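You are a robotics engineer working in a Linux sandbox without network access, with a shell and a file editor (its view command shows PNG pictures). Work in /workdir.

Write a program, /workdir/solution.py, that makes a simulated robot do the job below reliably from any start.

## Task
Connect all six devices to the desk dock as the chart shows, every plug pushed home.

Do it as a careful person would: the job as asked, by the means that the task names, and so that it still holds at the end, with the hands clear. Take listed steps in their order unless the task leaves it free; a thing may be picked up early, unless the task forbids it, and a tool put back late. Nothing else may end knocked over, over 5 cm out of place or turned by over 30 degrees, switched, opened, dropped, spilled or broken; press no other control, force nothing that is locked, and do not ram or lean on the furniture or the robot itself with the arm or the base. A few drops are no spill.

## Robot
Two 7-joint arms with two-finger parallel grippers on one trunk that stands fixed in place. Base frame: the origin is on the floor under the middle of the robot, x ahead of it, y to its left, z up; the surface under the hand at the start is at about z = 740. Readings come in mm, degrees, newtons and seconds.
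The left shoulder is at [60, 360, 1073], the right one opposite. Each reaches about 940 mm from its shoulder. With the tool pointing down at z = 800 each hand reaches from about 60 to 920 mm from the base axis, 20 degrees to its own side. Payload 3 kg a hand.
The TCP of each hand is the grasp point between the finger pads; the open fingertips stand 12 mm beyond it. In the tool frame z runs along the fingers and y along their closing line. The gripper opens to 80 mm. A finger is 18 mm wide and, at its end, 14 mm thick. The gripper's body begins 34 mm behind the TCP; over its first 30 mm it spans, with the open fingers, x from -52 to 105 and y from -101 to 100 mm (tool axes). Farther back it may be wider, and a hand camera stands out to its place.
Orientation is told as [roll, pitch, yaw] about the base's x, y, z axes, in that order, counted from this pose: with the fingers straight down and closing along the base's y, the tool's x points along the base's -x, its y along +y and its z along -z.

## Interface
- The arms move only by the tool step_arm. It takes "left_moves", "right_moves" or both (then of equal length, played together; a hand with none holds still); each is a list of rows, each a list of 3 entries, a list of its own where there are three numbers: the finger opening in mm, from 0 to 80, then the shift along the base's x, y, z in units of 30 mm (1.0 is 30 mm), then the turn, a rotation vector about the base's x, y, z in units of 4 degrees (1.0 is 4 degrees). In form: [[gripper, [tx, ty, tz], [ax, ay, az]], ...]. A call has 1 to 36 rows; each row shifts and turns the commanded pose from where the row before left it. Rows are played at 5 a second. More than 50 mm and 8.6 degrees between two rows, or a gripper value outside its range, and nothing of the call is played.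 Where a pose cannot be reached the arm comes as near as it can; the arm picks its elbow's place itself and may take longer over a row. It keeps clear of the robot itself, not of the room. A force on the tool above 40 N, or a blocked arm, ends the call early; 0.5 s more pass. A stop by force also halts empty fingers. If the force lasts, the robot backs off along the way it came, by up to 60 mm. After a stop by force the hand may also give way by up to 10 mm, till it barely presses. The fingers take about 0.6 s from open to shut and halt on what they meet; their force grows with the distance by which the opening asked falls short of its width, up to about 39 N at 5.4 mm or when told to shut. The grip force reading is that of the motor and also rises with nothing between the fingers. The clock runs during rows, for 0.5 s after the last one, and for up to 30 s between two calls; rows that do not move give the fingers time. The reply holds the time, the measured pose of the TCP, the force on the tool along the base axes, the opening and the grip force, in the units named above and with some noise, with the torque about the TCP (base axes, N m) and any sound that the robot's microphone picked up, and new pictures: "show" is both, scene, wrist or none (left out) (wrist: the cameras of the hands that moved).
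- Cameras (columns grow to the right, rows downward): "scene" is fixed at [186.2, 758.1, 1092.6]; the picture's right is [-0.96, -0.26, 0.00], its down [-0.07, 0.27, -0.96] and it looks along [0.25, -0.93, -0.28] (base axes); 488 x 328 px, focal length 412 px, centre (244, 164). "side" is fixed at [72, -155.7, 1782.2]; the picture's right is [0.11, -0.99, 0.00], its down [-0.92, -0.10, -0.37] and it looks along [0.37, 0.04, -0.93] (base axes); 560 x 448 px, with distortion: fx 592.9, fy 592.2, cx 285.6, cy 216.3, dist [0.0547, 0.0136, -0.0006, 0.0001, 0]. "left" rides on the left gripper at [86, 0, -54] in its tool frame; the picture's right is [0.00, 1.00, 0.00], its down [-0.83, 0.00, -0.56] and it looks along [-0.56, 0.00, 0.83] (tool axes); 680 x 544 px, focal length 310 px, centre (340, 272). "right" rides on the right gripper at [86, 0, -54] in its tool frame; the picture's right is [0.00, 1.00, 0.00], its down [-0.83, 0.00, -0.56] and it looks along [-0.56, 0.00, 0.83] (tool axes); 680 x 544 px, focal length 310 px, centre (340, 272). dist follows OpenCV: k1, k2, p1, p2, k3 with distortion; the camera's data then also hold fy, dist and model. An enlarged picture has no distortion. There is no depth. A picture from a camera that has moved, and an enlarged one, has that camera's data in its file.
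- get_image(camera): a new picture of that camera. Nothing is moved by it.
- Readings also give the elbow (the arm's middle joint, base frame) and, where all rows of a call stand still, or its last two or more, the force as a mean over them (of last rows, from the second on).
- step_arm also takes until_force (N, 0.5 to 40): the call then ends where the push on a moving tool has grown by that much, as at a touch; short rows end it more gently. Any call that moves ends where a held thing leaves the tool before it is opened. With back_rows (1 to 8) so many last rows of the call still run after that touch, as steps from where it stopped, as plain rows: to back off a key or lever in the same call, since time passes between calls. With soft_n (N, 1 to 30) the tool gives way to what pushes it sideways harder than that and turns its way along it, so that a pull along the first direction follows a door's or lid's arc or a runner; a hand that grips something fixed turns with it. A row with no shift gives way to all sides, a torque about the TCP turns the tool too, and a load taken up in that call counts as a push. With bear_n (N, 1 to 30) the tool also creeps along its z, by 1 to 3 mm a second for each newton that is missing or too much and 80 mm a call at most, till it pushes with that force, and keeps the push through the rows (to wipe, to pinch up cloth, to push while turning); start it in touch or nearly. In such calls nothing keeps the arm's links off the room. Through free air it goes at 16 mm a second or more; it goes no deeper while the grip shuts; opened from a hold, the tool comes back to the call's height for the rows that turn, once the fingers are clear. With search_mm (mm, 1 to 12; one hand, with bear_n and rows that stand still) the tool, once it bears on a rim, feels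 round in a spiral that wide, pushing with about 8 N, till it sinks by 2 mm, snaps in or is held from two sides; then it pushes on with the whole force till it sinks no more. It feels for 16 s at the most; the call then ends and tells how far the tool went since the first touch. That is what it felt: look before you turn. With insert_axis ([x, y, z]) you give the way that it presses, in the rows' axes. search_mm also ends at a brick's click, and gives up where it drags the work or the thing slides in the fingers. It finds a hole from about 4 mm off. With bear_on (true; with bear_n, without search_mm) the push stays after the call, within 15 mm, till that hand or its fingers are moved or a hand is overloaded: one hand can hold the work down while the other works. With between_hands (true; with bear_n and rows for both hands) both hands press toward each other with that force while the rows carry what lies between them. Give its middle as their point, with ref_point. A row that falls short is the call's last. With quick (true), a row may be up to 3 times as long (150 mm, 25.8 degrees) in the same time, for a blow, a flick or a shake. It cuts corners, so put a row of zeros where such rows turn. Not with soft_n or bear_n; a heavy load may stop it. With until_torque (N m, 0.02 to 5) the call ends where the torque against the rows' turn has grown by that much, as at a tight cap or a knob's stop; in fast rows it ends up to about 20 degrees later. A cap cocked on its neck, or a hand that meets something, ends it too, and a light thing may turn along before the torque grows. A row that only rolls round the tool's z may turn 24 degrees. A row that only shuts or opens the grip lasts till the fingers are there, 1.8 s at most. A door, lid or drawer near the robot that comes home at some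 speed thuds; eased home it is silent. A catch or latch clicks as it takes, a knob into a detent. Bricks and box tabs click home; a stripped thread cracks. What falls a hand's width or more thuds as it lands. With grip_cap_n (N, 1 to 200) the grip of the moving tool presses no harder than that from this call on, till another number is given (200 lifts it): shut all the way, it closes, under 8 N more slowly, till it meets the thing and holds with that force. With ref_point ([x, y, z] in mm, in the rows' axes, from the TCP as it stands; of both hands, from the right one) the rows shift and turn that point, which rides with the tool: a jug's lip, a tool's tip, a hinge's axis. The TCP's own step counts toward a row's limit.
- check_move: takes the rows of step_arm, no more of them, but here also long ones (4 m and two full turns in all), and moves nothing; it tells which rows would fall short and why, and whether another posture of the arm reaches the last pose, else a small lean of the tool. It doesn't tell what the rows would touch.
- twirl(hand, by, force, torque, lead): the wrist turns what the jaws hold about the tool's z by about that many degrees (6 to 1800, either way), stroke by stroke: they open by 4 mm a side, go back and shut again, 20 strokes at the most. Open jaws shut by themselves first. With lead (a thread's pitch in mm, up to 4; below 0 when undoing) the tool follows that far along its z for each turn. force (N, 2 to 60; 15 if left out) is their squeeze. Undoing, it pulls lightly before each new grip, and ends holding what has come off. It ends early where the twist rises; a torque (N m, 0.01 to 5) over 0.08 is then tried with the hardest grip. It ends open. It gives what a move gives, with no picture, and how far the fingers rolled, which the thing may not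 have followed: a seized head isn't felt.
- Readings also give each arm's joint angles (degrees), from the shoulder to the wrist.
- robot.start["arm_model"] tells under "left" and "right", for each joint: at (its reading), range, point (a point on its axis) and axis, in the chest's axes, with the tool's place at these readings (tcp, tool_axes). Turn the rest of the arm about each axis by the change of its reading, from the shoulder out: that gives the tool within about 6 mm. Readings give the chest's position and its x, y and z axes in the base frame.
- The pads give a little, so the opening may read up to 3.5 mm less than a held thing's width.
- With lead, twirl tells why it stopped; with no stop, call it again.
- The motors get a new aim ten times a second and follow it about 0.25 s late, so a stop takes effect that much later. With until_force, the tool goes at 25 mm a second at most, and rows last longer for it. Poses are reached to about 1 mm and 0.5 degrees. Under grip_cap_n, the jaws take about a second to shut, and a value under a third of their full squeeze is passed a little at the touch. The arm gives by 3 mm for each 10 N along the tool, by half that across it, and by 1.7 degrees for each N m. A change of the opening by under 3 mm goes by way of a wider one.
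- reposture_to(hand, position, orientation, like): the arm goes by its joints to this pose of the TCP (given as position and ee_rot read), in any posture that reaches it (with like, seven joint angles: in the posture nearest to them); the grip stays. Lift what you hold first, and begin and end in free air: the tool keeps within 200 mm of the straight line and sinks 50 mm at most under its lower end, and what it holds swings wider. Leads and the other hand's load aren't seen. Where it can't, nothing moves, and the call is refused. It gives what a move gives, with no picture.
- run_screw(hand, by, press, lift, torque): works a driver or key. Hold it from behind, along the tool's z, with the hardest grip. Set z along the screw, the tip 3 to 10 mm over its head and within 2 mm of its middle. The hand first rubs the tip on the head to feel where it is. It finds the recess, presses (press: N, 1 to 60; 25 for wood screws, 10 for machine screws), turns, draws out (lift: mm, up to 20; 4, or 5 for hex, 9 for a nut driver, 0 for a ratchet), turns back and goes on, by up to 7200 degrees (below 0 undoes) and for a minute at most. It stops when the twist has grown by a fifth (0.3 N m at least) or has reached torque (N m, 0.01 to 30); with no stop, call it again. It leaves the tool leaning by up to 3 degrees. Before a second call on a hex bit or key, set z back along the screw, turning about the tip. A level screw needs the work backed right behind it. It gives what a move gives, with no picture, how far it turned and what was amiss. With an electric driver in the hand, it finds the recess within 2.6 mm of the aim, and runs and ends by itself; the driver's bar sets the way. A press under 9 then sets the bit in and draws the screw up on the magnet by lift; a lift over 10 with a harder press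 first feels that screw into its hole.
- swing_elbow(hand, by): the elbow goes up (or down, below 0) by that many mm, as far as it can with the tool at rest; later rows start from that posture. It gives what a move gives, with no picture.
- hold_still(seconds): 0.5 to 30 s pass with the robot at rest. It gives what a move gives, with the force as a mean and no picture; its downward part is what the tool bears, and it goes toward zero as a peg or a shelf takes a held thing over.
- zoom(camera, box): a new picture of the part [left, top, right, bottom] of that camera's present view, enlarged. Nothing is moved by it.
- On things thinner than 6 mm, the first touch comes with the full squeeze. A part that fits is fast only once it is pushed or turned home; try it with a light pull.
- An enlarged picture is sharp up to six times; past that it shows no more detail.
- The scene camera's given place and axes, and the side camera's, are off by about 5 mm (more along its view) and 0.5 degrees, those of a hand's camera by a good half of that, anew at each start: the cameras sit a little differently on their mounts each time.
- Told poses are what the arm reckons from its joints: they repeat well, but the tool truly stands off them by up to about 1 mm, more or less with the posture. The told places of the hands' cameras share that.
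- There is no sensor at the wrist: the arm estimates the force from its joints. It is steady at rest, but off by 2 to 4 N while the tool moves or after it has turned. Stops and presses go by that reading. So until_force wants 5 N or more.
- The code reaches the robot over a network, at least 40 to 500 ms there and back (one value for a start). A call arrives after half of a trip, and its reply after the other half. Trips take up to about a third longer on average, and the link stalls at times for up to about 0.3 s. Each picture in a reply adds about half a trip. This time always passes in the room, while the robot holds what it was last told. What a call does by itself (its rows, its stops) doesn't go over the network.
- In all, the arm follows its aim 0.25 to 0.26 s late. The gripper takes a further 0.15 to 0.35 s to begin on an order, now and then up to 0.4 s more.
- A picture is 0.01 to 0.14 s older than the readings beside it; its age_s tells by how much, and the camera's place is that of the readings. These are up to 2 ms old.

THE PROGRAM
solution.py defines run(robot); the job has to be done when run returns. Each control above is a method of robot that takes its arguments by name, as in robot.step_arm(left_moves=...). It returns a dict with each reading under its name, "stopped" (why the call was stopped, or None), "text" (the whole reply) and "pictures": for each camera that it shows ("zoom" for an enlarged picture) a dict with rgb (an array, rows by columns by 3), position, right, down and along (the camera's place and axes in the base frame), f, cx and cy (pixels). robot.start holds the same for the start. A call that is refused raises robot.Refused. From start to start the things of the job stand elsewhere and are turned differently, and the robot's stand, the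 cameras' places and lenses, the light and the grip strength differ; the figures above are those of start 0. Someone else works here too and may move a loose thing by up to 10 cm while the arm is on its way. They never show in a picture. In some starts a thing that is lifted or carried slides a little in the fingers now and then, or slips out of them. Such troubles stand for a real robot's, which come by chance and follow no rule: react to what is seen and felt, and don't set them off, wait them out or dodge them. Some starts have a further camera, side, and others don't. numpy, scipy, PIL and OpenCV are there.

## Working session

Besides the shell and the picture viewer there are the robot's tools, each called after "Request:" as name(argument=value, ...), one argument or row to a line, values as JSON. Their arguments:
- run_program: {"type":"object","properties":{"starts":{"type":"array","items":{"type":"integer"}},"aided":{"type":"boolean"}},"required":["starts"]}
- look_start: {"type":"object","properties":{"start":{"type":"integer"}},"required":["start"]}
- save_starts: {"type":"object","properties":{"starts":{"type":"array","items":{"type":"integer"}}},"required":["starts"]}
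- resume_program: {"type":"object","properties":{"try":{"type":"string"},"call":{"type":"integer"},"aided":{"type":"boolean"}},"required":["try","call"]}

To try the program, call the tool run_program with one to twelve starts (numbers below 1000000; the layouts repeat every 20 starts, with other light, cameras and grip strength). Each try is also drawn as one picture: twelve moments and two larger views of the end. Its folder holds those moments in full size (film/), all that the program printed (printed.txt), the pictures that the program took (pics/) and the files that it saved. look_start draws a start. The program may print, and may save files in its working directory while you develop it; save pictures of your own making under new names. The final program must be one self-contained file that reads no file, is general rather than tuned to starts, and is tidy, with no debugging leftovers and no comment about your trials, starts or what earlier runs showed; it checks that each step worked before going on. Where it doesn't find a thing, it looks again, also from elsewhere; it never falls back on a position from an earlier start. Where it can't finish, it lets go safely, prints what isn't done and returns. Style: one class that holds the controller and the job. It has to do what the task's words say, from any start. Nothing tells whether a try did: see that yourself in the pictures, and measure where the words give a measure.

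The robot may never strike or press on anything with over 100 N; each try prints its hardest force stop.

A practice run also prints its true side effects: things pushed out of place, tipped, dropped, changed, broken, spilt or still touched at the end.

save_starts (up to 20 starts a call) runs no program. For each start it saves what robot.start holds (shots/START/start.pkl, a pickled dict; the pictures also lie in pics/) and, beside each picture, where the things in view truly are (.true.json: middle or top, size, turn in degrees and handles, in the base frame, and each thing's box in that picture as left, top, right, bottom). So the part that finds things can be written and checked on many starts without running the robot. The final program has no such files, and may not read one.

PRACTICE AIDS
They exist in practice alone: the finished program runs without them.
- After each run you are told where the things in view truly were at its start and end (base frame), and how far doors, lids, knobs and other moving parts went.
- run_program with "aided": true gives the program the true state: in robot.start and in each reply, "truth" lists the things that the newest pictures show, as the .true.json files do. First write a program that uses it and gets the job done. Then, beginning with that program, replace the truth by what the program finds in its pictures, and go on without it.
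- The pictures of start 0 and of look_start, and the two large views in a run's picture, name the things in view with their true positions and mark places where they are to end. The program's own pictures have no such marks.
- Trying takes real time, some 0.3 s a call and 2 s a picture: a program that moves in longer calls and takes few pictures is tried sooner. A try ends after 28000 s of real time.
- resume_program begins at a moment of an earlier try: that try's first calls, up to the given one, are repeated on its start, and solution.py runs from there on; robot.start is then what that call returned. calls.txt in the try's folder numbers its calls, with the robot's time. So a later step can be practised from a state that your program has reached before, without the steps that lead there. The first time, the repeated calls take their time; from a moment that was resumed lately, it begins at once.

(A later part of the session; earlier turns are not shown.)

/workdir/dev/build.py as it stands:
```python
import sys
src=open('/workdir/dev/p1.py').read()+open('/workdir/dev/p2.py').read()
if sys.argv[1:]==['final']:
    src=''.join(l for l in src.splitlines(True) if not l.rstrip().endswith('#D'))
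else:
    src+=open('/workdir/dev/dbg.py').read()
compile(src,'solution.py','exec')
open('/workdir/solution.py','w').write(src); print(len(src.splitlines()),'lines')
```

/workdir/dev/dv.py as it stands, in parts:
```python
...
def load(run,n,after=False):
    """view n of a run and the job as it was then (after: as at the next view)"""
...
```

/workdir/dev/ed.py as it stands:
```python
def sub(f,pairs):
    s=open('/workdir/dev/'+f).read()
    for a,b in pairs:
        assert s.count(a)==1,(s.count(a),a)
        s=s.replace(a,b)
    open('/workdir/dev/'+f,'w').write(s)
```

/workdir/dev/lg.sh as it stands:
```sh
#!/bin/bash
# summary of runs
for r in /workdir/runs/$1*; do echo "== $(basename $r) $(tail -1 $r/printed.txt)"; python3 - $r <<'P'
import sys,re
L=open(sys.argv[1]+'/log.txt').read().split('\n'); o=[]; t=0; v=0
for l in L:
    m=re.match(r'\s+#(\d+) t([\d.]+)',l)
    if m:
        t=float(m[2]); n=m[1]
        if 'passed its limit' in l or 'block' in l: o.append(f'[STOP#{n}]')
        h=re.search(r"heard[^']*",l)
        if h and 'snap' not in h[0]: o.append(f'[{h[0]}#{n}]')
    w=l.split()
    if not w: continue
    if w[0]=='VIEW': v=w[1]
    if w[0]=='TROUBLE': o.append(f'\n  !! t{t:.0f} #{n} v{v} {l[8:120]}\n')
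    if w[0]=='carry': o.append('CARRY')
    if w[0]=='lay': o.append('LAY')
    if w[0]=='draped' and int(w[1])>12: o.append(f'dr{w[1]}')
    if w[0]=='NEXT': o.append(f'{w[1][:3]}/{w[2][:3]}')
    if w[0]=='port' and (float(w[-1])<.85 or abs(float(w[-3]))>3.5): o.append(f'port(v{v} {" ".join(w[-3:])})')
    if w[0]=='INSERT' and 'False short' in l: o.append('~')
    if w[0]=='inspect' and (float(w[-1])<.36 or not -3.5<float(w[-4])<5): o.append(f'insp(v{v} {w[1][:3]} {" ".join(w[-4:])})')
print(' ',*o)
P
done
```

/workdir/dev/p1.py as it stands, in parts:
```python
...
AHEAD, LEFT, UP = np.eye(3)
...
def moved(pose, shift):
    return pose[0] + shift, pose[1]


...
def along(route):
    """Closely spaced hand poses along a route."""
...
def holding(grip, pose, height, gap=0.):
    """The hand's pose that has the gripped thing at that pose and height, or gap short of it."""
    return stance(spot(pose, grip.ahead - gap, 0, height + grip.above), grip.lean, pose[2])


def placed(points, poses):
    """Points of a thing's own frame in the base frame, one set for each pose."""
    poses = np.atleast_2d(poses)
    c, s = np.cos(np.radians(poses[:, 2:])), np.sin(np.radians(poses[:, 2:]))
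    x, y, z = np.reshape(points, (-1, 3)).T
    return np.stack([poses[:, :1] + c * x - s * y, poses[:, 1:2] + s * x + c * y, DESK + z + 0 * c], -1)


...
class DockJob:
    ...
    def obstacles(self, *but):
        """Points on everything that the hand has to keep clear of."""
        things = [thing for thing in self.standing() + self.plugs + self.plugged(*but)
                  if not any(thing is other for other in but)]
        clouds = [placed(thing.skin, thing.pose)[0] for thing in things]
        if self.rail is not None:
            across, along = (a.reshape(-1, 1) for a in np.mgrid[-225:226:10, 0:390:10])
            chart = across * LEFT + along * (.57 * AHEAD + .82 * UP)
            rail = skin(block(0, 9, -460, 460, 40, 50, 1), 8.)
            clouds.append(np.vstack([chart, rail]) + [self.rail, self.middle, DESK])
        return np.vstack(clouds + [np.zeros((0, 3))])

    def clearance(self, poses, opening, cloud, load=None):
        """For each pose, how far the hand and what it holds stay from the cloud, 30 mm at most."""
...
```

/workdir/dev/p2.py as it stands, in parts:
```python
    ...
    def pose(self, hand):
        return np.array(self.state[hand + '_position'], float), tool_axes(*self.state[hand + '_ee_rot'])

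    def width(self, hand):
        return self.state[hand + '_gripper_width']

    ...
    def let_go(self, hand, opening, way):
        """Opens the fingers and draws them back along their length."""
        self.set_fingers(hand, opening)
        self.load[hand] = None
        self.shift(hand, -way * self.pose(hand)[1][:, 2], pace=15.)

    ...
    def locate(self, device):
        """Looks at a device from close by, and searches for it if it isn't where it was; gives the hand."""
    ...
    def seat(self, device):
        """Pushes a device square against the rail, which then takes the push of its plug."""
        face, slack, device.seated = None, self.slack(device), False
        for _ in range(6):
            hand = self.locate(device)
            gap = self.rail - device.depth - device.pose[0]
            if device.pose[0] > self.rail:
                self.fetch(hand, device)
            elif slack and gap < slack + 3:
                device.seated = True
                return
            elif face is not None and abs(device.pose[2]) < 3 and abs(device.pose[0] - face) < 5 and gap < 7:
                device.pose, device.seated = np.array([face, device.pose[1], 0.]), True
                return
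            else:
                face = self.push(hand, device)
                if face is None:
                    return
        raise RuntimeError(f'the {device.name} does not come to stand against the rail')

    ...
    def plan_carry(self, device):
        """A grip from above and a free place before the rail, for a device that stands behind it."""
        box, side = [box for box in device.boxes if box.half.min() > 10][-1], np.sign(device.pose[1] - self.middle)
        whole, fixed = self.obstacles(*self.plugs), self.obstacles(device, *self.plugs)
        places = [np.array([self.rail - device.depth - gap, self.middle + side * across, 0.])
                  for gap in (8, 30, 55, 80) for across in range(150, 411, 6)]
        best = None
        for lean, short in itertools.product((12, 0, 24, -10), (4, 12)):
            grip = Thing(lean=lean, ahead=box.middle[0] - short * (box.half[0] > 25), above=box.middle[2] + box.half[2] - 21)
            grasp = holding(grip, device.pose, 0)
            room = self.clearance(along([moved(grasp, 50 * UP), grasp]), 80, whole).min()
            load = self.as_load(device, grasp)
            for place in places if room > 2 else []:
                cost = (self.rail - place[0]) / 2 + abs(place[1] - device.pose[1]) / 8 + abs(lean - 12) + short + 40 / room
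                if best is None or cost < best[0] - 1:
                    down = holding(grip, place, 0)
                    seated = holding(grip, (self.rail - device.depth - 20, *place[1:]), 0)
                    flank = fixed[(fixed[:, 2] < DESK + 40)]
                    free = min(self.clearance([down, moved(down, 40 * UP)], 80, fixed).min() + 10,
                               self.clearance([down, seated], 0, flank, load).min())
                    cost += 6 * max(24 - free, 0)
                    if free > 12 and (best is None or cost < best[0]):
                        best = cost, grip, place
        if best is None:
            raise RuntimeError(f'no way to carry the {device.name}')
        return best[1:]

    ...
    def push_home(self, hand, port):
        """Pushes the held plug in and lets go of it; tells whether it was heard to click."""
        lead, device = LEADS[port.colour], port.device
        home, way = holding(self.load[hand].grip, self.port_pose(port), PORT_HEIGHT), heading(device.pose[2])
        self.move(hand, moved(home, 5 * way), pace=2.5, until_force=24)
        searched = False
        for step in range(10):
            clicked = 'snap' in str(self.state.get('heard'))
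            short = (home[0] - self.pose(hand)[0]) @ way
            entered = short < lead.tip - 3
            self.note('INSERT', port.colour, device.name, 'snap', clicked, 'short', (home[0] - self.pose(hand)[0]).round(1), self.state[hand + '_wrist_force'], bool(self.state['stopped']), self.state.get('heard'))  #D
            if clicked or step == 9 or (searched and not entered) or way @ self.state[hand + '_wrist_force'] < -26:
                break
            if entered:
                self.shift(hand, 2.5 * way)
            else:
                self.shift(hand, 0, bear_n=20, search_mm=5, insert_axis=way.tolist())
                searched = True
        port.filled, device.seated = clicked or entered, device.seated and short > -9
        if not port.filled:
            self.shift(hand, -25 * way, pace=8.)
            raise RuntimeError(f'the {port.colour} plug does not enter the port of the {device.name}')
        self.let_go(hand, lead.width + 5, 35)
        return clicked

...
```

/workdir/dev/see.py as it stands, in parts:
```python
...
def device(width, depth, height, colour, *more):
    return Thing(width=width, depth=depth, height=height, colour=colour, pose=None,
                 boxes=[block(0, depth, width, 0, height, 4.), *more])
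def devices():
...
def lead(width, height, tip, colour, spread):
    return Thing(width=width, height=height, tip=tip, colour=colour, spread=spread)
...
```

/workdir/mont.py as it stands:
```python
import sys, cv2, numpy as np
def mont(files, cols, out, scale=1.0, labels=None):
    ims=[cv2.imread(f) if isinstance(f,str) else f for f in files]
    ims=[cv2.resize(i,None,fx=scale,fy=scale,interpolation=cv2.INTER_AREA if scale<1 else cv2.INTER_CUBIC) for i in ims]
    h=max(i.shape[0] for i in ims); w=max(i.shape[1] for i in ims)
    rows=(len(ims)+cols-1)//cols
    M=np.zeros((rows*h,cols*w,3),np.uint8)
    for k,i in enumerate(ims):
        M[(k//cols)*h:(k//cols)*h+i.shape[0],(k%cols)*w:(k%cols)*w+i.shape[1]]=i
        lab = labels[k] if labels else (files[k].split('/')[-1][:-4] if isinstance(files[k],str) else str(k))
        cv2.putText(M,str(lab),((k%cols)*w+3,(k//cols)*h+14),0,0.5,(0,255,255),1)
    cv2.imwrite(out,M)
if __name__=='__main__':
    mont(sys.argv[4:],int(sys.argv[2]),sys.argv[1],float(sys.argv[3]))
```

View /workdir/v/a.png

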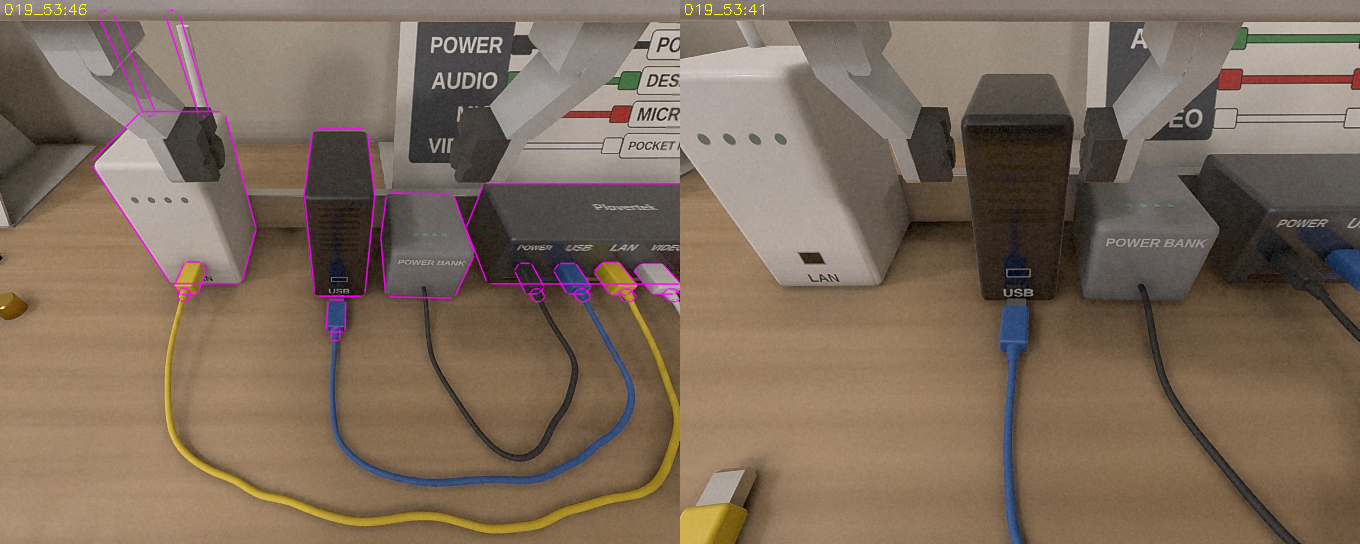

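```bash
cd /workdir/dev; cat > e30.py <<'E'
from ed import sub
sub('p1.py',[("""            across, along = (a.reshape(-1, 1) for a in np.mgrid[-225:226:10, 0:390:10])
            chart = across * LEFT + along * (.57 * AHEAD + .82 * UP)
""","""            across, height = (a.reshape(-1, 1) for a in np.mgrid[-220:221:10, 0:281:8])
            chart = across * LEFT + height * UP + (16 + .58 * height) * AHEAD
""")])
sub('p2.py',[("itertools.product((12, 0, 24, -10), (4, 12))","itertools.product((12, 0, 24, -10), (4, 12, 20))"),
("""            elif face is not None and abs(device.pose[2]) < 3 and abs(device.pose[0] - face) < 5 and gap < 7:
""","""            elif face is not None and abs(device.pose[2]) < 3 and max(gap, abs(device.pose[0] - face)) < 4 + pushes:
"""),
("""        for _ in range(6):
            hand = self.locate(device)
            gap""","""        for pushes in range(1, 7):
            hand = self.locate(device)
            gap"""),
("""            self.load[hand] = None
            raise RuntimeError(f'the {load.thing.colour} plug slipped out of the fingers')""",
"""            self.let_go(hand, load.grip.width + 5, 35)
            raise RuntimeError(f'the {load.thing.colour} plug slipped out of the fingers')"""),
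("""            if clicked or step == 9 or (searched and not entered) or way @ self.state[hand + '_wrist_force'] < -26:
                break
""","""            slipped, hard = self.width(hand) < lead.width - 4, way @ self.state[hand + '_wrist_force'] < -26
            if clicked or slipped or hard or step == 9 or (searched and not entered):
                break
"""),
("""        port.filled, device.seated = clicked or entered, device.seated and short > -9
""","""        port.filled, device.seated = clicked or entered, device.seated and short > -9
"""),
])
E
python e30.py; cat > c3.py <<'E'
from dv import *
for run,n,name in (('019_56',13,'router'),('019_56',14,'microphone'),('019_52',8,'router'),('019_58',8,'router'),('019_59',8,'router'),('019_60',8,'router'),('018_46',8,'router'),('018_49',8,'router'),('019_65',8,'projector')):
    J,v=load(run,n,True); d=J.devices[name]
    t=time.time()
    try: print(run,name,d.pose-[J.rail,J.middle,0],J.plan_carry(d),round(time.time()-t,1))
    except Exception as e: print(run,e)
E
python c3.py
```

```text
019_56 router [ 23.66 270.86  12.51] (namespace(lean=12, ahead=np.float64(37.5), above=np.float64(111.0)), array([648.26, 279.8 ,   0.  ])) 0.6
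019_56 microphone [  35.3  -265.48  -24.11] (namespace(lean=12, ahead=np.float64(36.0), above=np.float64(155.0)), array([ 659.26, -398.2 ,    0.  ])) 0.4
019_52 router [ 37.92 322.68 -21.59] (namespace(lean=12, ahead=np.float64(37.5), above=np.float64(111.0)), array([547.96, 334.6 ,   0.  ])) 0.4
019_58 router [ 42.24 320.17  17.54] (namespace(lean=12, ahead=np.float64(37.5), above=np.float64(111.0)), array([597.96, 393.2 ,   0.  ])) 0.5
019_59 router [ 22.06 315.66   0.46] (namespace(lean=12, ahead=np.float64(37.5), above=np.float64(111.0)), array([597.66, 338.  ,   0.  ])) 0.5
019_60 router [ 34.14 289.57  15.61] (namespace(lean=12, ahead=np.float64(21.5), above=np.float64(111.0)), array([548.06, 288.8 ,   0.  ])) 0.5
018_46 router [ 60.5  340.58  19.45] (namespace(lean=12, ahead=np.float64(37.5), above=np.float64(111.0)), array([543.86, 382.01,   0.  ])) 0.5
018_49 router [ 21.94 266.43   6.07] (namespace(lean=12, ahead=np.float64(29.5), above=np.float64(111.0)), array([548.26, 325.4 ,   0.  ])) 0.8
019_65 projector [  37.91 -365.09  -21.39] (namespace(lean=12, ahead=np.float64(42.0), above=np.float64(57.0)), array([ 517.26, -443.2 ,    0.  ])) 4.1
```

```bash
cd /workdir/dev; cat > e31.py <<'E'
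from ed import sub
sub('p2.py',[("< 4 + pushes:","< 5 + pushes:"),("abs(lean - 12) + short + 40 / room","abs(lean - 12) + short ** 2 / 10 + 40 / room")])
E
python e31.py; python c3.py; cd ..; python dev/build.py; cp solution.py dev/sol_020.py
```

```text
019_56 router [ 23.66 270.86  12.51] (namespace(lean=12, ahead=np.float64(37.5), above=np.float64(111.0)), array([648.26, 279.8 ,   0.  ])) 0.5
019_56 microphone [  35.3  -265.48  -24.11] (namespace(lean=12, ahead=np.float64(36.0), above=np.float64(155.0)), array([ 659.26, -398.2 ,    0.  ])) 0.3
019_52 router [ 37.92 322.68 -21.59] (namespace(lean=12, ahead=np.float64(37.5), above=np.float64(111.0)), array([547.96, 334.6 ,   0.  ])) 0.4
019_58 router [ 42.24 320.17  17.54] (namespace(lean=12, ahead=np.float64(37.5), above=np.float64(111.0)), array([597.96, 393.2 ,   0.  ])) 0.4
019_59 router [ 22.06 315.66   0.46] (namespace(lean=12, ahead=np.float64(37.5), above=np.float64(111.0)), array([597.66, 338.  ,   0.  ])) 0.4
019_60 router [ 34.14 289.57  15.61] (namespace(lean=12, ahead=np.float64(21.5), above=np.float64(111.0)), array([548.06, 288.8 ,   0.  ])) 0.5
018_46 router [ 60.5  340.58  19.45] (namespace(lean=12, ahead=np.float64(37.5), above=np.float64(111.0)), array([543.86, 382.01,   0.  ])) 0.4
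018_49 router [ 21.94 266.43   6.07] (namespace(lean=12, ahead=np.float64(29.5), above=np.float64(111.0)), array([548.26, 325.4 ,   0.  ])) 0.7
019_65 projector [  37.91 -365.09  -21.39] (namespace(lean=12, ahead=np.float64(42.0), above=np.float64(57.0)), array([ 517.26, -443.2 ,    0.  ])) 3.3
1197 lines
```

```bash
cd /workdir/dev; grep -h "^carry" ../runs/019_start60/log.txt ../runs/018_start49/log.txt; cat > c4.py <<'E'
from dv import *
J,v=load('019_60',8,True)
d=J.devices['router']; box=d.boxes[0]
print(d.pose,J.rail,J.middle, [(k,x.pose) for k,x in J.devices.items()])
own=placed(d.skin,d.pose)[0]
fixed=J.obstacles(d,*J.plugs)
chart=fixed[(fixed[:,0]>J.rail+12)]
for lean in (0,12,24):
  for short in (4,12,20):
    grip = Thing(lean=lean, ahead=box.middle[0] - short , above=box.middle[2] + box.half[2] - 21)
    g=holding(grip,d.pose,0); P=along([moved(g,50*UP),g])
    print(lean,short,[float(round(J.clearance(P,80,c).min(),1)) for c in (own,chart,fixed)])
E
python c4.py
```

```text
carry namespace(lean=12, ahead=np.float64(29.5), above=np.float64(111.0)) [548.1 288.8   0. ]
carry namespace(lean=12, ahead=np.float64(29.5), above=np.float64(111.0)) [548.3 325.4   0. ]
[673.21 182.37  15.61] 639.0631477150001 -107.2 [('dock', array([ 557.06, -109.8 ,    0.  ])), ('speaker', array([ 556.61, -291.92,   -3.69])), ('projector', array([ 545.8 , -499.4 ,    0.43])), ('drive', array([529.3 , 179.8 ,   2.06])), ('power bank', array([496.66,  89.98, -13.95])), ('router', array([673.21, 182.37,  15.61])), ('microphone', array([ 534.  , -396.8 ,   -5.83]))]
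0 4 [3.0, -7.3, -7.3]
0 12 [3.0, -5.5, -5.5]
0 20 [3.0, 1.5, 1.5]
12 4 [3.0, -3.3, -3.3]
12 12 [3.0, 1.7, 1.7]
12 20 [4.0, 6.3, 6.3]
24 4 [2.1, 1.5, 1.0]
24 12 [4.0, 6.3, 1.1]
24 20 [4.0, 11.9, 1.0]
```

```bash
cd /workdir/dev; python - <<'E'
from ed import sub
sub('p2.py',[("for place in places if room > 2 else []:","for place in places if room > 1 else []:")])
E
python c3.py | cut -c1-150; cd ..; python dev/build.py; cp solution.py dev/sol_020.py
```

```text
019_56 router [ 23.66 270.86  12.51] (namespace(lean=12, ahead=np.float64(37.5), above=np.float64(111.0)), array([648.26, 279.8 ,   0.  ])) 0.5
019_56 microphone [  35.3  -265.48  -24.11] (namespace(lean=12, ahead=np.float64(36.0), above=np.float64(155.0)), array([ 659.26, -398.2 ,    0.  ])) 
019_52 router [ 37.92 322.68 -21.59] (namespace(lean=12, ahead=np.float64(37.5), above=np.float64(111.0)), array([547.96, 334.6 ,   0.  ])) 0.5
019_58 router [ 42.24 320.17  17.54] (namespace(lean=12, ahead=np.float64(37.5), above=np.float64(111.0)), array([597.96, 393.2 ,   0.  ])) 0.5
019_59 router [ 22.06 315.66   0.46] (namespace(lean=12, ahead=np.float64(37.5), above=np.float64(111.0)), array([597.66, 338.  ,   0.  ])) 0.4
019_60 router [ 34.14 289.57  15.61] (namespace(lean=12, ahead=np.float64(29.5), above=np.float64(111.0)), array([548.06, 288.8 ,   0.  ])) 0.3
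018_46 router [ 60.5  340.58  19.45] (namespace(lean=12, ahead=np.float64(37.5), above=np.float64(111.0)), array([543.86, 382.01,   0.  ])) 0.3
018_49 router [ 21.94 266.43   6.07] (namespace(lean=12, ahead=np.float64(29.5), above=np.float64(111.0)), array([548.26, 325.4 ,   0.  ])) 0.6
019_65 projector [  37.91 -365.09  -21.39] (namespace(lean=12, ahead=np.float64(42.0), above=np.float64(57.0)), array([ 517.26, -443.2 ,    0.  ])) 2.
1197 lines
```

Request:
run_program(
  starts=[76,61,62,64,66,67,68,69,71,73,77,80],
)

```text
start 76: the program ran to its end; ended at 550 s after 324 calls; force stops 0; side effects: none; picture: runs/020_start76/film.png
truly, at the start (base frame, mm): yellow lead middle [370.0, 75.0, 736.0]; yellow plug middle [499.0, -108.0, 747.0], turned -89.0 degrees; yellow plug middle [492.0, 263.0, 747.0], turned -89.0 degrees; blue lead middle [516.0, 110.0, 742.0]; blue plug middle [614.0, -2.0, 745.0], turned -87.0 degrees; blue plug middle [606.0, 229.0, 745.0], turned -88.0 degrees; black lead middle [523.0, 82.0, 746.0]; black plug middle [546.0, 13.0, 746.0], turned -102.0 degrees; green lead middle [520.0, -276.0, 743.0]; green plug middle [588.0, -233.0, 745.0], turned -92.0 degrees; green plug middle [584.0, -325.0, 745.0], turned -92.0 degrees; red lead middle [453.0, -277.0, 742.0]; red plug middle [546.0, -162.0, 745.0], turned -90.0 degrees; red plug middle [545.0, -393.0, 745.0], turned -90.0 degrees; white lead middle [456.0, -317.0, 742.0]; white plug middle [576.0, -128.0, 745.0], turned -89.0 degrees
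truly, at the end (base frame, mm): yellow lead middle [518.0, 88.0, 748.0]; yellow plug middle [645.0, -91.0, 768.0], turned -90.0 degrees; yellow plug middle [645.0, 274.0, 768.0], turned -90.0 degrees; blue lead middle [540.0, 58.0, 754.0]; blue plug middle [642.0, -52.0, 769.0], turned -92.0 degrees; blue plug middle [628.0, 169.0, 768.0], turned -90.0 degrees; black lead middle [607.0, 3.0, 761.0]; black plug middle [642.0, -16.0, 767.0], turned -87.0 degrees; green lead middle [582.0, -254.0, 764.0]; green plug middle [646.0, -205.0, 768.0], turned -90.0 degrees; green plug middle [651.0, -302.0, 768.0], turned -90.0 degrees; red lead middle [556.0, -284.0, 752.0]; red plug middle [642.0, -166.0, 768.0], turned -90.0 degrees; red plug middle [652.0, -400.0, 768.0], turned -90.0 degrees; white lead middle [511.0, -310.0, 749.0]; white plug middle [643.0, -129.0, 768.0], turned -90.0 degrees
365 s: the blue plug slipped out of the fingers
t 549.6 views 62 calls 324

start 61: the program ran to its end; ended at 709 s after 367 calls; force stops 4, the hardest at 40 N; side effects: none; picture: runs/020_start61/film.png
truly, at the start (base frame, mm): yellow lead middle [307.0, 144.0, 742.0]; yellow plug middle [443.0, -34.0, 747.0], turned -86.0 degrees; yellow plug middle [421.0, 336.0, 747.0], turned -87.0 degrees; blue lead middle [430.0, 151.0, 742.0]; blue plug middle [511.0, 38.0, 745.0], turned -83.0 degrees; blue plug middle [483.0, 267.0, 745.0], turned -83.0 degrees; black lead middle [388.0, 102.0, 744.0]; black plug middle [415.0, 36.0, 746.0], turned -98.0 degrees; green lead middle [418.0, -257.0, 743.0]; green plug middle [477.0, -202.0, 745.0], turned -82.0 degrees; green plug middle [490.0, -294.0, 745.0], turned -82.0 degrees; red lead middle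 [392.0, -251.0, 742.0]; red plug middle [513.0, -166.0, 745.0], turned -106.0 degrees; red plug middle [449.0, -388.0, 745.0], turned -106.0 degrees; white lead middle [318.0, -281.0, 742.0]; white plug middle [410.0, -77.0, 745.0], turned -81.0 degrees
truly, at the end (base frame, mm): yellow lead middle [417.0, 145.0, 750.0]; yellow plug middle [545.0, -49.0, 767.0], turned -92.0 degrees; yellow plug middle [545.0, 314.0, 768.0], turned -90.0 degrees; blue lead middle [409.0, 131.0, 748.0]; blue plug middle [419.0, 1.0, 745.0], turned -103.0 degrees; blue plug middle [528.0, 233.0, 768.0], turned -90.0 degrees; black lead middle [468.0, 58.0, 762.0]; black plug middle [543.0, 26.0, 768.0], turned -90.0 degrees; green lead middle [481.0, -205.0, 764.0]; green plug middle [546.0, -164.0, 768.0], turned -90.0 degrees; green plug middle [550.0, -244.0, 768.0], turned -90.0 degrees; red lead middle [454.0, -239.0, 752.0]; red plug middle [542.0, -125.0, 768.0], turned -90.0 degrees; red plug middle [552.0, -349.0, 768.0], turned -90.0 degrees; white lead middle [414.0, -266.0, 749.0]; white plug middle [543.0, -87.0, 767.0], turned -90.0 degrees
387 s: the blue port of the dock is not where it was
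494 s: the fingers did not close on the blue plug alone
508 s: the fingers did not close on the blue plug alone
552 s: the fingers did not close on the blue plug alone
566 s: the fingers did not close on the blue plug alone
638 s: the fingers did not close on the black plug alone
Not done: the blue plug in the dock.
t 708.8 views 75 calls 367

start 62: the program ran to its end; ended at 463 s after 251 calls; force stops 0; side effects: none; picture: runs/020_start62/film.png
truly, at the start (base frame, mm): yellow lead middle [432.0, 244.0, 743.0]; yellow plug middle [571.0, 66.0, 747.0], turned -87.0 degrees; yellow plug middle [545.0, 436.0, 747.0], turned -86.0 degrees; blue lead middle [426.0, 237.0, 743.0]; blue plug middle [499.0, 107.0, 745.0], turned -100.0 degrees; blue plug middle [538.0, 335.0, 745.0], turned -102.0 degrees; black lead middle [542.0, 276.0, 744.0]; black plug middle [545.0, 205.0, 745.0], turned -118.0 degrees; green lead middle [457.0, -87.0, 746.0]; green plug middle [519.0, -41.0, 746.0], turned -89.0 degrees; green plug middle [528.0, -122.0, 746.0], turned -82.0 degrees; red lead middle [492.0, -129.0, 742.0]; red plug middle [584.0, -13.0, 745.0], turned -90.0 degrees; red plug middle [586.0, -244.0, 745.0], turned -89.0 degrees; white lead middle [391.0, -171.0, 742.0]; white plug middle [470.0, 39.0, 745.0], turned -77.0 degrees
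truly, at the end (base frame, mm): yellow lead middle [529.0, 240.0, 750.0]; yellow plug middle [645.0, 59.0, 768.0], turned -90.0 degrees; yellow plug middle [645.0, 419.0, 768.0], turned -90.0 degrees; blue lead middle [543.0, 218.0, 754.0]; blue plug middle [643.0, 97.0, 768.0], turned -90.0 degrees; blue plug middle [628.0, 339.0, 768.0], turned -90.0 degrees; black lead middle [574.0, 204.0, 751.0]; black plug middle [643.0, 135.0, 768.0], turned -90.0 degrees; green lead middle [582.0, -103.0, 764.0]; green plug middle [645.0, -55.0, 768.0], turned -90.0 degrees; green plug middle [651.0, -149.0, 768.0], turned -90.0 degrees; red lead middle [556.0, -134.0, 752.0]; red plug middle [642.0, -17.0, 768.0], turned -90.0 degrees; red plug middle [652.0, -249.0, 768.0], turned -90.0 degrees; white lead middle [513.0, -162.0, 749.0]; white plug middle [643.0, 21.0, 768.0], turned -90.0 degrees
t 462.5 views 53 calls 251

start 64: the program ran to its end; ended at 522 s after 262 calls; force stops 0; side effects: none; picture: runs/020_start64/film.png
truly, at the start (base frame, mm): yellow lead middle [335.0, 135.0, 742.0]; yellow plug middle [466.0, -48.0, 747.0], turned -89.0 degrees; yellow plug middle [458.0, 323.0, 747.0], turned -89.0 degrees; blue lead middle [338.0, 106.0, 742.0]; blue plug middle [448.0, 5.0, 745.0], turned -82.0 degrees; blue plug middle [414.0, 234.0, 745.0], turned -83.0 degrees; black lead middle [409.0, 141.0, 744.0]; black plug middle [429.0, 73.0, 745.0], turned -104.0 degrees; green lead middle [375.0, -222.0, 743.0]; green plug middle [431.0, -164.0, 745.0], turned -78.0 degrees; green plug middle [449.0, -254.0, 745.0], turned -78.0 degrees; red lead middle [338.0, -213.0, 742.0]; red plug middle [456.0, -122.0, 745.0], turned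 -104.0 degrees; red plug middle [402.0, -347.0, 745.0], turned -104.0 degrees; white lead middle [307.0, -290.0, 742.0]; white plug middle [381.0, -79.0, 745.0], turned -76.0 degrees
truly, at the end (base frame, mm): yellow lead middle [417.0, 140.0, 749.0]; yellow plug middle [545.0, -41.0, 768.0], turned -90.0 degrees; yellow plug middle [545.0, 327.0, 768.0], turned -90.0 degrees; blue lead middle [442.0, 110.0, 752.0]; blue plug middle [543.0, -3.0, 768.0], turned -90.0 degrees; blue plug middle [528.0, 230.0, 768.0], turned -90.0 degrees; black lead middle [467.0, 90.0, 751.0]; black plug middle [543.0, 35.0, 768.0], turned -90.0 degrees; green lead middle [483.0, -205.0, 764.0]; green plug middle [546.0, -155.0, 768.0], turned -90.0 degrees; green plug middle [551.0, -253.0, 768.0], turned -90.0 degrees; red lead middle [456.0, -235.0, 752.0]; red plug middle [542.0, -117.0, 768.0], turned -90.0 degrees; red plug middle [552.0, -351.0, 768.0], turned -90.0 degrees; white lead middle [412.0, -264.0, 749.0]; white plug middle [543.0, -79.0, 768.0], turned -90.0 degrees
t 522.3 views 53 calls 262

start 66: the program ran to its end; ended at 704 s after 361 calls; force stops 2, the hardest at 40 N; side effects: none; picture: runs/020_start66/film.png
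truly, at the start (base frame, mm): yellow lead middle [351.0, 182.0, 742.0]; yellow plug middle [480.0, 0.0, 747.0], turned -89.0 degrees; yellow plug middle [472.0, 371.0, 747.0], turned -89.0 degrees; blue lead middle [373.0, 134.0, 742.0]; blue plug middle [498.0, 52.0, 745.0], turned -73.0 degrees; blue plug middle [429.0, 273.0, 745.0], turned -73.0 degrees; black lead middle [421.0, 157.0, 744.0]; black plug middle [457.0, 97.0, 745.0], turned -89.0 degrees; green lead middle [373.0, -149.0, 743.0]; green plug middle [449.0, -123.0, 745.0], turned -106.0 degrees; green plug middle [424.0, -212.0, 745.0], turned -106.0 degrees; red lead middle [341.0, -200.0, 743.0]; red plug middle [422.0, -85.0, 746.0], turned -90.0 degrees; red plug middle [449.0, -309.0, 745.0], turned -89.0 degrees; white lead middle [357.0, -219.0, 743.0]; white plug middle [499.0, -46.0, 745.0], turned -95.0 degrees
truly, at the end (base frame, mm): yellow lead middle [416.0, 192.0, 748.0]; yellow plug middle [545.0, 11.0, 768.0], turned -90.0 degrees; yellow plug middle [544.0, 377.0, 768.0], turned -90.0 degrees; blue lead middle [440.0, 158.0, 752.0]; blue plug middle [543.0, 49.0, 768.0], turned -90.0 degrees; blue plug middle [527.0, 271.0, 768.0], turned -91.0 degrees; black lead middle [467.0, 139.0, 751.0]; black plug middle [543.0, 87.0, 768.0], turned -89.0 degrees; green lead middle [481.0, -144.0, 761.0]; green plug middle [545.0, -102.0, 768.0], turned -90.0 degrees; green plug middle [550.0, -193.0, 768.0], turned -89.0 degrees; red lead middle [453.0, -179.0, 755.0]; red plug middle [542.0, -64.0, 768.0], turned -90.0 degrees; red plug middle [551.0, -292.0, 768.0], turned -90.0 degrees; white lead middle [430.0, -210.0, 749.0]; white plug middle [543.0, -26.0, 768.0], turned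 -90.0 degrees
237 s: the speaker does not come to stand against the rail
298 s: the right hand falls short
301 s: the right hand falls short
303 s: the right hand falls short
t 703.6 views 69 calls 361

start 67: the program ran to its end; ended at 484 s after 276 calls; force stops 1, the hardest at 40 N; side effects: none; picture: runs/020_start67/film.png
truly, at the start (base frame, mm): yellow lead middle [274.0, 212.0, 740.0]; yellow plug middle [341.0, -2.0, 747.0], turned -106.0 degrees; yellow plug middle [446.0, 354.0, 747.0], turned -106.0 degrees; blue lead middle [393.0, 163.0, 742.0]; blue plug middle [488.0, 47.0, 745.0], turned -90.0 degrees; blue plug middle [488.0, 278.0, 745.0], turned -90.0 degrees; black lead middle [450.0, 138.0, 744.0]; black plug middle [488.0, 79.0, 745.0], turned -87.0 degrees; green lead middle [376.0, -174.0, 743.0]; green plug middle [438.0, -122.0, 745.0], turned -85.0 degrees; green plug middle [446.0, -214.0, 745.0], turned -85.0 degrees; red lead middle [374.0, -182.0, 742.0]; red plug middle [480.0, -79.0, 745.0], turned -97.0 degrees; red plug middle [452.0, -308.0, 745.0], turned -97.0 degrees; white lead middle [318.0, -233.0, 742.0]; white plug middle [425.0, -36.0, 745.0], turned -85.0 degrees
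truly, at the end (base frame, mm): yellow lead middle [416.0, 185.0, 749.0]; yellow plug middle [545.0, 6.0, 768.0], turned -90.0 degrees; yellow plug middle [545.0, 369.0, 768.0], turned -90.0 degrees; blue lead middle [441.0, 153.0, 753.0]; blue plug middle [543.0, 44.0, 768.0], turned -90.0 degrees; blue plug middle [528.0, 267.0, 768.0], turned -90.0 degrees; black lead middle [471.0, 130.0, 751.0]; black plug middle [543.0, 82.0, 768.0], turned -90.0 degrees; green lead middle [482.0, -153.0, 764.0]; green plug middle [546.0, -108.0, 768.0], turned -90.0 degrees; green plug middle [550.0, -197.0, 768.0], turned -90.0 degrees; red lead middle [456.0, -187.0, 752.0]; red plug middle [542.0, -70.0, 768.0], turned -90.0 degrees; red plug middle [552.0, -303.0, 768.0], turned -90.0 degrees; white lead middle [411.0, -214.0, 749.0]; white plug middle [543.0, -32.0, 768.0], turned -90.0 degrees
t 483.5 views 55 calls 276

start 68: the program ran to its end; ended at 511 s after 259 calls; force stops 3, the hardest at 40 N; side effects: none; picture: runs/020_start68/film.png
truly, at the start (base frame, mm): yellow lead middle [273.0, 162.0, 739.0]; yellow plug middle [420.0, -6.0, 747.0], turned -83.0 degrees; yellow plug middle [374.0, 362.0, 747.0], turned -83.0 degrees; blue lead middle [347.0, 177.0, 742.0]; blue plug middle [447.0, 67.0, 745.0], turned -87.0 degrees; blue plug middle [436.0, 297.0, 745.0], turned -87.0 degrees; black lead middle [434.0, 166.0, 744.0]; black plug middle [467.0, 104.0, 745.0], turned -92.0 degrees; green lead middle [391.0, -186.0, 743.0]; green plug middle [457.0, -144.0, 745.0], turned -91.0 degrees; green plug middle [456.0, -214.0, 745.0], turned -73.0 degrees; red lead middle [389.0, -186.0, 742.0]; red plug middle [479.0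, -72.0, 745.0], turned -90.0 degrees; red plug middle [486.0, -301.0, 745.0], turned -93.0 degrees; white lead middle [362.0, -209.0, 742.0]; white plug middle [498.0, -31.0, 745.0], turned -94.0 degrees
truly, at the end (base frame, mm): yellow lead middle [417.0, 189.0, 749.0]; yellow plug middle [545.0, 9.0, 768.0], turned -90.0 degrees; yellow plug middle [545.0, 377.0, 768.0], turned -89.0 degrees; blue lead middle [441.0, 158.0, 752.0]; blue plug middle [543.0, 47.0, 768.0], turned -90.0 degrees; blue plug middle [528.0, 277.0, 768.0], turned -90.0 degrees; black lead middle [465.0, 139.0, 751.0]; black plug middle [543.0, 85.0, 768.0], turned -90.0 degrees; green lead middle [481.0, -145.0, 763.0]; green plug middle [546.0, -105.0, 768.0], turned -90.0 degrees; green plug middle [550.0, -184.0, 768.0], turned -90.0 degrees; red lead middle [455.0, -184.0, 752.0]; red plug middle [542.0, -67.0, 768.0], turned -90.0 degrees; red plug middle [552.0, -298.0, 768.0], turned -90.0 degrees; white lead middle [412.0, -207.0, 749.0]; white plug middle [543.0, -29.0, 768.0], turned -90.0 degrees
t 510.8 views 53 calls 259

start 69: the program ran to its end; ended at 590 s after 320 calls; force stops 1, the hardest at 40 N; side effects: none; picture: runs/020_start69/film.png
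truly, at the start (base frame, mm): yellow lead middle [297.0, 126.0, 742.0]; yellow plug middle [422.0, -60.0, 747.0], turned -90.0 degrees; yellow plug middle [422.0, 311.0, 747.0], turned -90.0 degrees; blue lead middle [346.0, 124.0, 742.0]; blue plug middle [408.0, -12.0, 745.0], turned -105.0 degrees; blue plug middle [467.0, 212.0, 745.0], turned -105.0 degrees; black lead middle [393.0, 98.0, 744.0]; black plug middle [426.0, 35.0, 745.0], turned -92.0 degrees; green lead middle [388.0, -189.0, 743.0]; green plug middle [457.0, -149.0, 745.0], turned -95.0 degrees; green plug middle [450.0, -240.0, 745.0], turned -95.0 degrees; red lead middle [347.0, -236.0, 742.0]; red plug middle [419.0, -107.0, 745.0], turned -80.0 degrees; red plug middle [458.0, -335.0, 745.0], turned -80.0 degrees; white lead middle [317.0, -237.0, 742.0]; white plug middle [489.0, -80.0, 745.0], turned -103.0 degrees
truly, at the end (base frame, mm): yellow lead middle [415.0, 143.0, 749.0]; yellow plug middle [545.0, -33.0, 768.0], turned -90.0 degrees; yellow plug middle [545.0, 325.0, 768.0], turned -90.0 degrees; blue lead middle [473.0, 109.0, 758.0]; blue plug middle [540.0, 5.0, 768.0], turned -92.0 degrees; blue plug middle [528.0, 215.0, 768.0], turned -90.0 degrees; black lead middle [467.0, 84.0, 756.0]; black plug middle [542.0, 43.0, 767.0], turned -90.0 degrees; green lead middle [482.0, -197.0, 764.0]; green plug middle [545.0, -147.0, 768.0], turned -90.0 degrees; green plug middle [550.0, -245.0, 768.0], turned -90.0 degrees; red lead middle [457.0, -229.0, 752.0]; red plug middle [542.0, -109.0, 768.0], turned -90.0 degrees; red plug middle [552.0, -347.0, 768.0], turned -90.0 degrees; white lead middle [409.0, -268.0, 749.0]; white plug middle [543.0, -71.0, 768.0],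 turned -90.0 degrees
265 s: the right hand was stopped: stopped in row 1 (right hand): the held thing left the tool; the commanded pose is now the measured one
379 s: the black port of the dock is not where it was
t 590.3 views 63 calls 320

start 71: the program ran to its end; ended at 476 s after 277 calls; force stops 0; side effects: none; picture: runs/020_start71/film.png
truly, at the start (base frame, mm): yellow lead middle [351.0, 149.0, 742.0]; yellow plug middle [480.0, -35.0, 747.0], turned -89.0 degrees; yellow plug middle [474.0, 336.0, 747.0], turned -89.0 degrees; blue lead middle [380.0, 112.0, 742.0]; blue plug middle [476.0, -3.0, 745.0], turned -91.0 degrees; blue plug middle [475.0, 228.0, 745.0], turned -89.0 degrees; black lead middle [405.0, 113.0, 744.0]; black plug middle [431.0, 46.0, 745.0], turned -99.0 degrees; green lead middle [421.0, -199.0, 743.0]; green plug middle [490.0, -157.0, 745.0], turned -94.0 degrees; green plug middle [484.0, -249.0, 745.0], turned -94.0 degrees; red lead middle [350.0, -238.0, 742.0]; red plug middle [413.0, -103.0, 745.0], turned -76.0 degrees; red plug middle [467.0, -328.0, 745.0], turned -76.0 degrees; white lead middle [339.0, -292.0, 743.0]; white plug middle [496.0, -115.0, 745.0], turned -98.0 degrees
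truly, at the end (base frame, mm): yellow lead middle [418.0, 134.0, 749.0]; yellow plug middle [545.0, -50.0, 768.0], turned -90.0 degrees; yellow plug middle [545.0, 322.0, 768.0], turned -90.0 degrees; blue lead middle [440.0, 96.0, 753.0]; blue plug middle [543.0, -12.0, 768.0], turned -90.0 degrees; blue plug middle [527.0, 209.0, 768.0], turned -91.0 degrees; black lead middle [466.0, 72.0, 750.0]; black plug middle [543.0, 26.0, 767.0], turned -90.0 degrees; green lead middle [483.0, -214.0, 764.0]; green plug middle [545.0, -164.0, 768.0], turned -90.0 degrees; green plug middle [550.0, -263.0, 768.0], turned -90.0 degrees; red lead middle [453.0, -242.0, 752.0]; red plug middle [542.0, -126.0, 768.0], turned -90.0 degrees; red plug middle [552.0, -358.0, 768.0], turned -90.0 degrees; white lead middle [413.0, -292.0, 750.0]; white plug middle [543.0, -88.0, 768.0], turned -90.0 degrees
t 475.6 views 55 calls 277

start 73: the program ran to its end; ended at 503 s after 296 calls; force stops 0; side effects: none; picture: runs/020_start73/film.png
truly, at the start (base frame, mm): yellow lead middle [413.0, 77.0, 742.0]; yellow plug middle [557.0, -95.0, 747.0], turned -84.0 degrees; yellow plug middle [519.0, 274.0, 747.0], turned -84.0 degrees; blue lead middle [461.0, 71.0, 742.0]; blue plug middle [551.0, -48.0, 745.0], turned -92.0 degrees; blue plug middle [560.0, 182.0, 745.0], turned -92.0 degrees; black lead middle [538.0, 57.0, 744.0]; black plug middle [571.0, -6.0, 745.0], turned -92.0 degrees; green lead middle [489.0, -241.0, 743.0]; green plug middle [569.0, -234.0, 745.0], turned -120.0 degrees; green plug middle [524.0, -314.0, 745.0], turned -120.0 degrees; red lead middle [435.0, -306.0, 743.0]; red plug middle [485.0, -167.0, 746.0],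 turned -71.0 degrees; red plug middle [562.0, -384.0, 745.0], turned -71.0 degrees; white lead middle [462.0, -321.0, 743.0]; white plug middle [579.0, -132.0, 745.0], turned -90.0 degrees
truly, at the end (base frame, mm): yellow lead middle [519.0, 103.0, 748.0]; yellow plug middle [645.0, -83.0, 768.0], turned -90.0 degrees; yellow plug middle [645.0, 294.0, 768.0], turned -90.0 degrees; blue lead middle [538.0, 55.0, 753.0]; blue plug middle [643.0, -45.0, 768.0], turned -90.0 degrees; blue plug middle [628.0, 161.0, 768.0], turned -90.0 degrees; black lead middle [566.0, 40.0, 751.0]; black plug middle [643.0, -7.0, 768.0], turned -90.0 degrees; green lead middle [582.0, -234.0, 760.0]; green plug middle [646.0, -196.0, 768.0], turned -90.0 degrees; green plug middle [651.0, -281.0, 768.0], turned -90.0 degrees; red lead middle [551.0, -267.0, 752.0]; red plug middle [642.0, -158.0, 768.0], turned -90.0 degrees; red plug middle [652.0, -373.0, 768.0], turned -90.0 degrees; white lead middle [528.0, -297.0, 749.0]; white plug middle [643.0, -120.0, 767.0], turned -90.0 degrees
t 502.6 views 60 calls 296

start 77: the program ran to its end; ended at 536 s after 281 calls; force stops 2, the hardest at 40 N; side effects: none; picture: runs/020_start77/film.png
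truly, at the start (base frame, mm): yellow lead middle [351.0, 148.0, 742.0]; yellow plug middle [482.0, -33.0, 747.0], turned -88.0 degrees; yellow plug middle [470.0, 338.0, 747.0], turned -88.0 degrees; blue lead middle [392.0, 108.0, 742.0]; blue plug middle [498.0, 3.0, 745.0], turned -84.0 degrees; blue plug middle [474.0, 233.0, 745.0], turned -84.0 degrees; black lead middle [448.0, 104.0, 744.0]; black plug middle [483.0, 42.0, 745.0], turned -91.0 degrees; green lead middle [372.0, -199.0, 745.0]; green plug middle [448.0, -168.0, 746.0], turned -103.0 degrees; green plug middle [425.0, -260.0, 746.0], turned -104.0 degrees; red lead middle [421.0, -243.0, 742.0]; red plug middle [505.0, -121.0, 745.0], turned -86.0 degrees; red plug middle [523.0, -351.0, 745.0], turned -86.0 degrees; white lead middle [360.0, -274.0, 742.0]; white plug middle [483.0, -87.0, 745.0], turned -90.0 degrees
truly, at the end (base frame, mm): yellow lead middle [413.0, 140.0, 748.0]; yellow plug middle [545.0, -34.0, 768.0], turned -90.0 degrees; yellow plug middle [545.0, 314.0, 768.0], turned -90.0 degrees; blue lead middle [438.0, 105.0, 753.0]; blue plug middle [543.0, 4.0, 768.0], turned -90.0 degrees; blue plug middle [528.0, 210.0, 768.0], turned -90.0 degrees; black lead middle [471.0, 91.0, 751.0]; black plug middle [543.0, 42.0, 768.0], turned -90.0 degrees; green lead middle [483.0, -192.0, 760.0]; green plug middle [545.0, -148.0, 768.0], turned -90.0 degrees; green plug middle [551.0, -244.0, 768.0], turned -90.0 degrees; red lead middle [457.0, -229.0, 751.0]; red plug middle [541.0, -110.0, 767.0], turned -90.0 degrees; red plug middle [552.0, -348.0, 768.0], turned -90.0 degrees; white lead middle [414.0, -261.0, 749.0]; white plug middle [543.0, -72.0, 768.0], turned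 -90.0 degrees
186 s: the right hand falls short
200 s: the right hand falls short
202 s: the right hand falls short
t 536.2 views 55 calls 281

start 80: the program ran to its end; ended at 506 s after 274 calls; force stops 3, the hardest at 40 N; side effects: none; picture: runs/020_start80/film.png
truly, at the start (base frame, mm): yellow lead middle [311.0, 77.0, 742.0]; yellow plug middle [458.0, -92.0, 747.0], turned -83.0 degrees; yellow plug middle [413.0, 276.0, 747.0], turned -83.0 degrees; blue lead middle [376.0, 76.0, 743.0]; blue plug middle [460.0, -43.0, 745.0], turned -93.0 degrees; blue plug middle [480.0, 187.0, 745.0], turned -92.0 degrees; black lead middle [393.0, 82.0, 745.0]; black plug middle [422.0, 22.0, 745.0], turned -96.0 degrees; green lead middle [381.0, -279.0, 745.0]; green plug middle [421.0, -212.0, 746.0], turned -68.0 degrees; green plug middle [461.0, -287.0, 745.0], turned -61.0 degrees; red lead middle [394.0, -285.0, 742.0]; red plug middle [496.0, -178.0, 745.0], turned -93.0 degrees; red plug middle [478.0, -408.0, 745.0], turned -95.0 degrees; white lead middle [331.0, -313.0, 742.0]; white plug middle [459.0, -129.0, 745.0], turned -91.0 degrees
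truly, at the end (base frame, mm): yellow lead middle [419.0, 95.0, 748.0]; yellow plug middle [545.0, -91.0, 768.0], turned -90.0 degrees; yellow plug middle [545.0, 288.0, 768.0], turned -89.0 degrees; blue lead middle [445.0, 52.0, 754.0]; blue plug middle [543.0, -53.0, 768.0], turned -90.0 degrees; blue plug middle [528.0, 181.0, 768.0], turned -90.0 degrees; black lead middle [465.0, 41.0, 751.0]; black plug middle [543.0, -15.0, 768.0], turned -90.0 degrees; green lead middle [482.0, -252.0, 764.0]; green plug middle [545.0, -205.0, 768.0], turned -90.0 degrees; green plug middle [550.0, -297.0, 768.0], turned -89.0 degrees; red lead middle [456.0, -286.0, 752.0]; red plug middle [542.0, -167.0, 768.0], turned -90.0 degrees; red plug middle [552.0, -403.0, 768.0], turned -90.0 degrees; white lead middle [413.0, -312.0, 749.0]; white plug middle [543.0, -129.0, 768.0], turned -90.0 degrees
t 505.8 views 57 calls 274
```

```bash
cd /workdir; bash dev/lg.sh 020
```

```text
== 020_start61 t 708.8 views 75 calls 367
  [STOP#47] [STOP#48] red/doc gre/doc gre/spe dr21 red/mic whi/doc whi/pro bla/doc dr26 blu/doc port(v36 2.6 -2.6 0.52) 
  !! t387 #188 v36 the blue port of the dock is not where it was
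 LAY [heard: pop#190] yel/doc [STOP#200] [STOP#201] yel/rou blu/doc 
  !! t494 #245 v44 the fingers did not close on the blue plug alone
 blu/doc 
  !! t508 #253 v45 the fingers did not close on the blue plug alone
 blu/dri blu/doc 
  !! t552 #277 v48 the fingers did not close on the blue plug alone
 blu/doc 
  !! t566 #285 v49 the fingers did not close on the blue plug alone
 bla/doc 
  !! t638 #327 v62 the fingers did not close on the black plug alone
 bla/doc dr36
== 020_start62 t 462.5 views 53 calls 251
  gre/doc gre/spe red/doc red/mic whi/doc dr44 whi/pro bla/doc blu/doc blu/dri yel/doc yel/rou
== 020_start64 t 522.3 views 53 calls 262
  gre/doc gre/spe dr23 red/doc red/mic whi/doc whi/pro bla/doc blu/doc blu/dri yel/doc yel/rou
== 020_start66 t 703.6 views 69 calls 361
  [STOP#15] [STOP#16] CARRY LAY 
  !! t237 #110 v26 the speaker does not come to stand against the rail
 gre/doc ~ gre/spe 
  !! t298 #143 v32 the right hand falls short
 whi/doc 
  !! t301 #144 v32 the right hand falls short
 red/doc 
  !! t303 #145 v32 the right hand falls short
 bla/doc ~ ~ blu/doc ~ ~ blu/dri yel/doc ~ ~ yel/rou gre/spe LAY whi/doc ~ ~ whi/pro red/doc ~ ~ red/mic ~ ~ insp(v57 red 6.1 0.3 -3 0.38) insp(v61 whi 6.3 -0.3 -1 0.71) insp(v62 yel 5.8 -1.0 -1 0.7) insp(v63 blu 6.6 -0.4 0 0.76) insp(v64 bla 8.4 -0.7 1 0.4)
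== 020_start67 t 483.5 views 55 calls 276
  [STOP#16] gre/doc gre/spe dr21 red/doc red/mic whi/doc whi/pro bla/doc LAY blu/doc blu/dri yel/doc yel/rou
== 020_start68 t 510.8 views 53 calls 259
  [STOP#15] [STOP#44] [STOP#45] gre/doc gre/spe dr25 red/doc red/mic whi/doc whi/pro blu/doc bla/doc blu/dri yel/doc yel/rou
== 020_start69 t 590.3 views 63 calls 320
  CARRY gre/doc gre/spe red/doc red/mic 
  !! t265 #134 v29 the right hand was stopped: stopped in row 1 (right hand): the held thing left the tool; the commanded pose is n
 whi/doc whi/pro blu/doc bla/doc dr41 port(v37 -5.5 5.1 0.81) 
  !! t379 #196 v37 the black port of the dock is not where it was
 LAY blu/dri yel/doc [STOP#224] yel/rou bla/doc ~ red/mic
== 020_start71 t 475.6 views 55 calls 277
  gre/doc gre/spe whi/doc red/doc red/mic whi/pro bla/doc yel/doc LAY blu/doc blu/dri yel/rou
== 020_start73 t 502.6 views 60 calls 296
  gre/doc gre/spe LAY red/doc red/mic whi/doc ~ ~ insp(v34 whi -5.9 0.7 0 0.71) insp(v36 whi -6.3 0.7 0 0.7) whi/pro bla/doc blu/doc blu/dri yel/doc yel/rou
== 020_start76 t 549.6 views 62 calls 324
  CARRY LAY CARRY gre/doc gre/spe red/doc red/mic whi/doc whi/pro blu/doc 
  !! t365 #207 v39 the blue plug slipped out of the fingers
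 bla/doc dr24 yel/doc yel/rou blu/doc dr39 ~ ~ ~ ~ blu/dri
== 020_start77 t 536.2 views 55 calls 281
  [STOP#15] [STOP#57] gre/doc gre/spe LAY 
  !! t186 #91 v22 the right hand falls short
 LAY red/doc 
  !! t200 #100 v22 the right hand falls short
 whi/doc 
  !! t202 #101 v22 the right hand falls short
 bla/doc blu/doc blu/dri yel/doc yel/rou gre/spe red/doc red/mic whi/doc whi/pro
== 020_start80 t 505.8 views 57 calls 274
  CARRY [STOP#61] [STOP#62] [STOP#63] gre/doc gre/spe red/doc red/mic whi/doc whi/pro bla/doc blu/doc blu/dri yel/doc yel/rou
```

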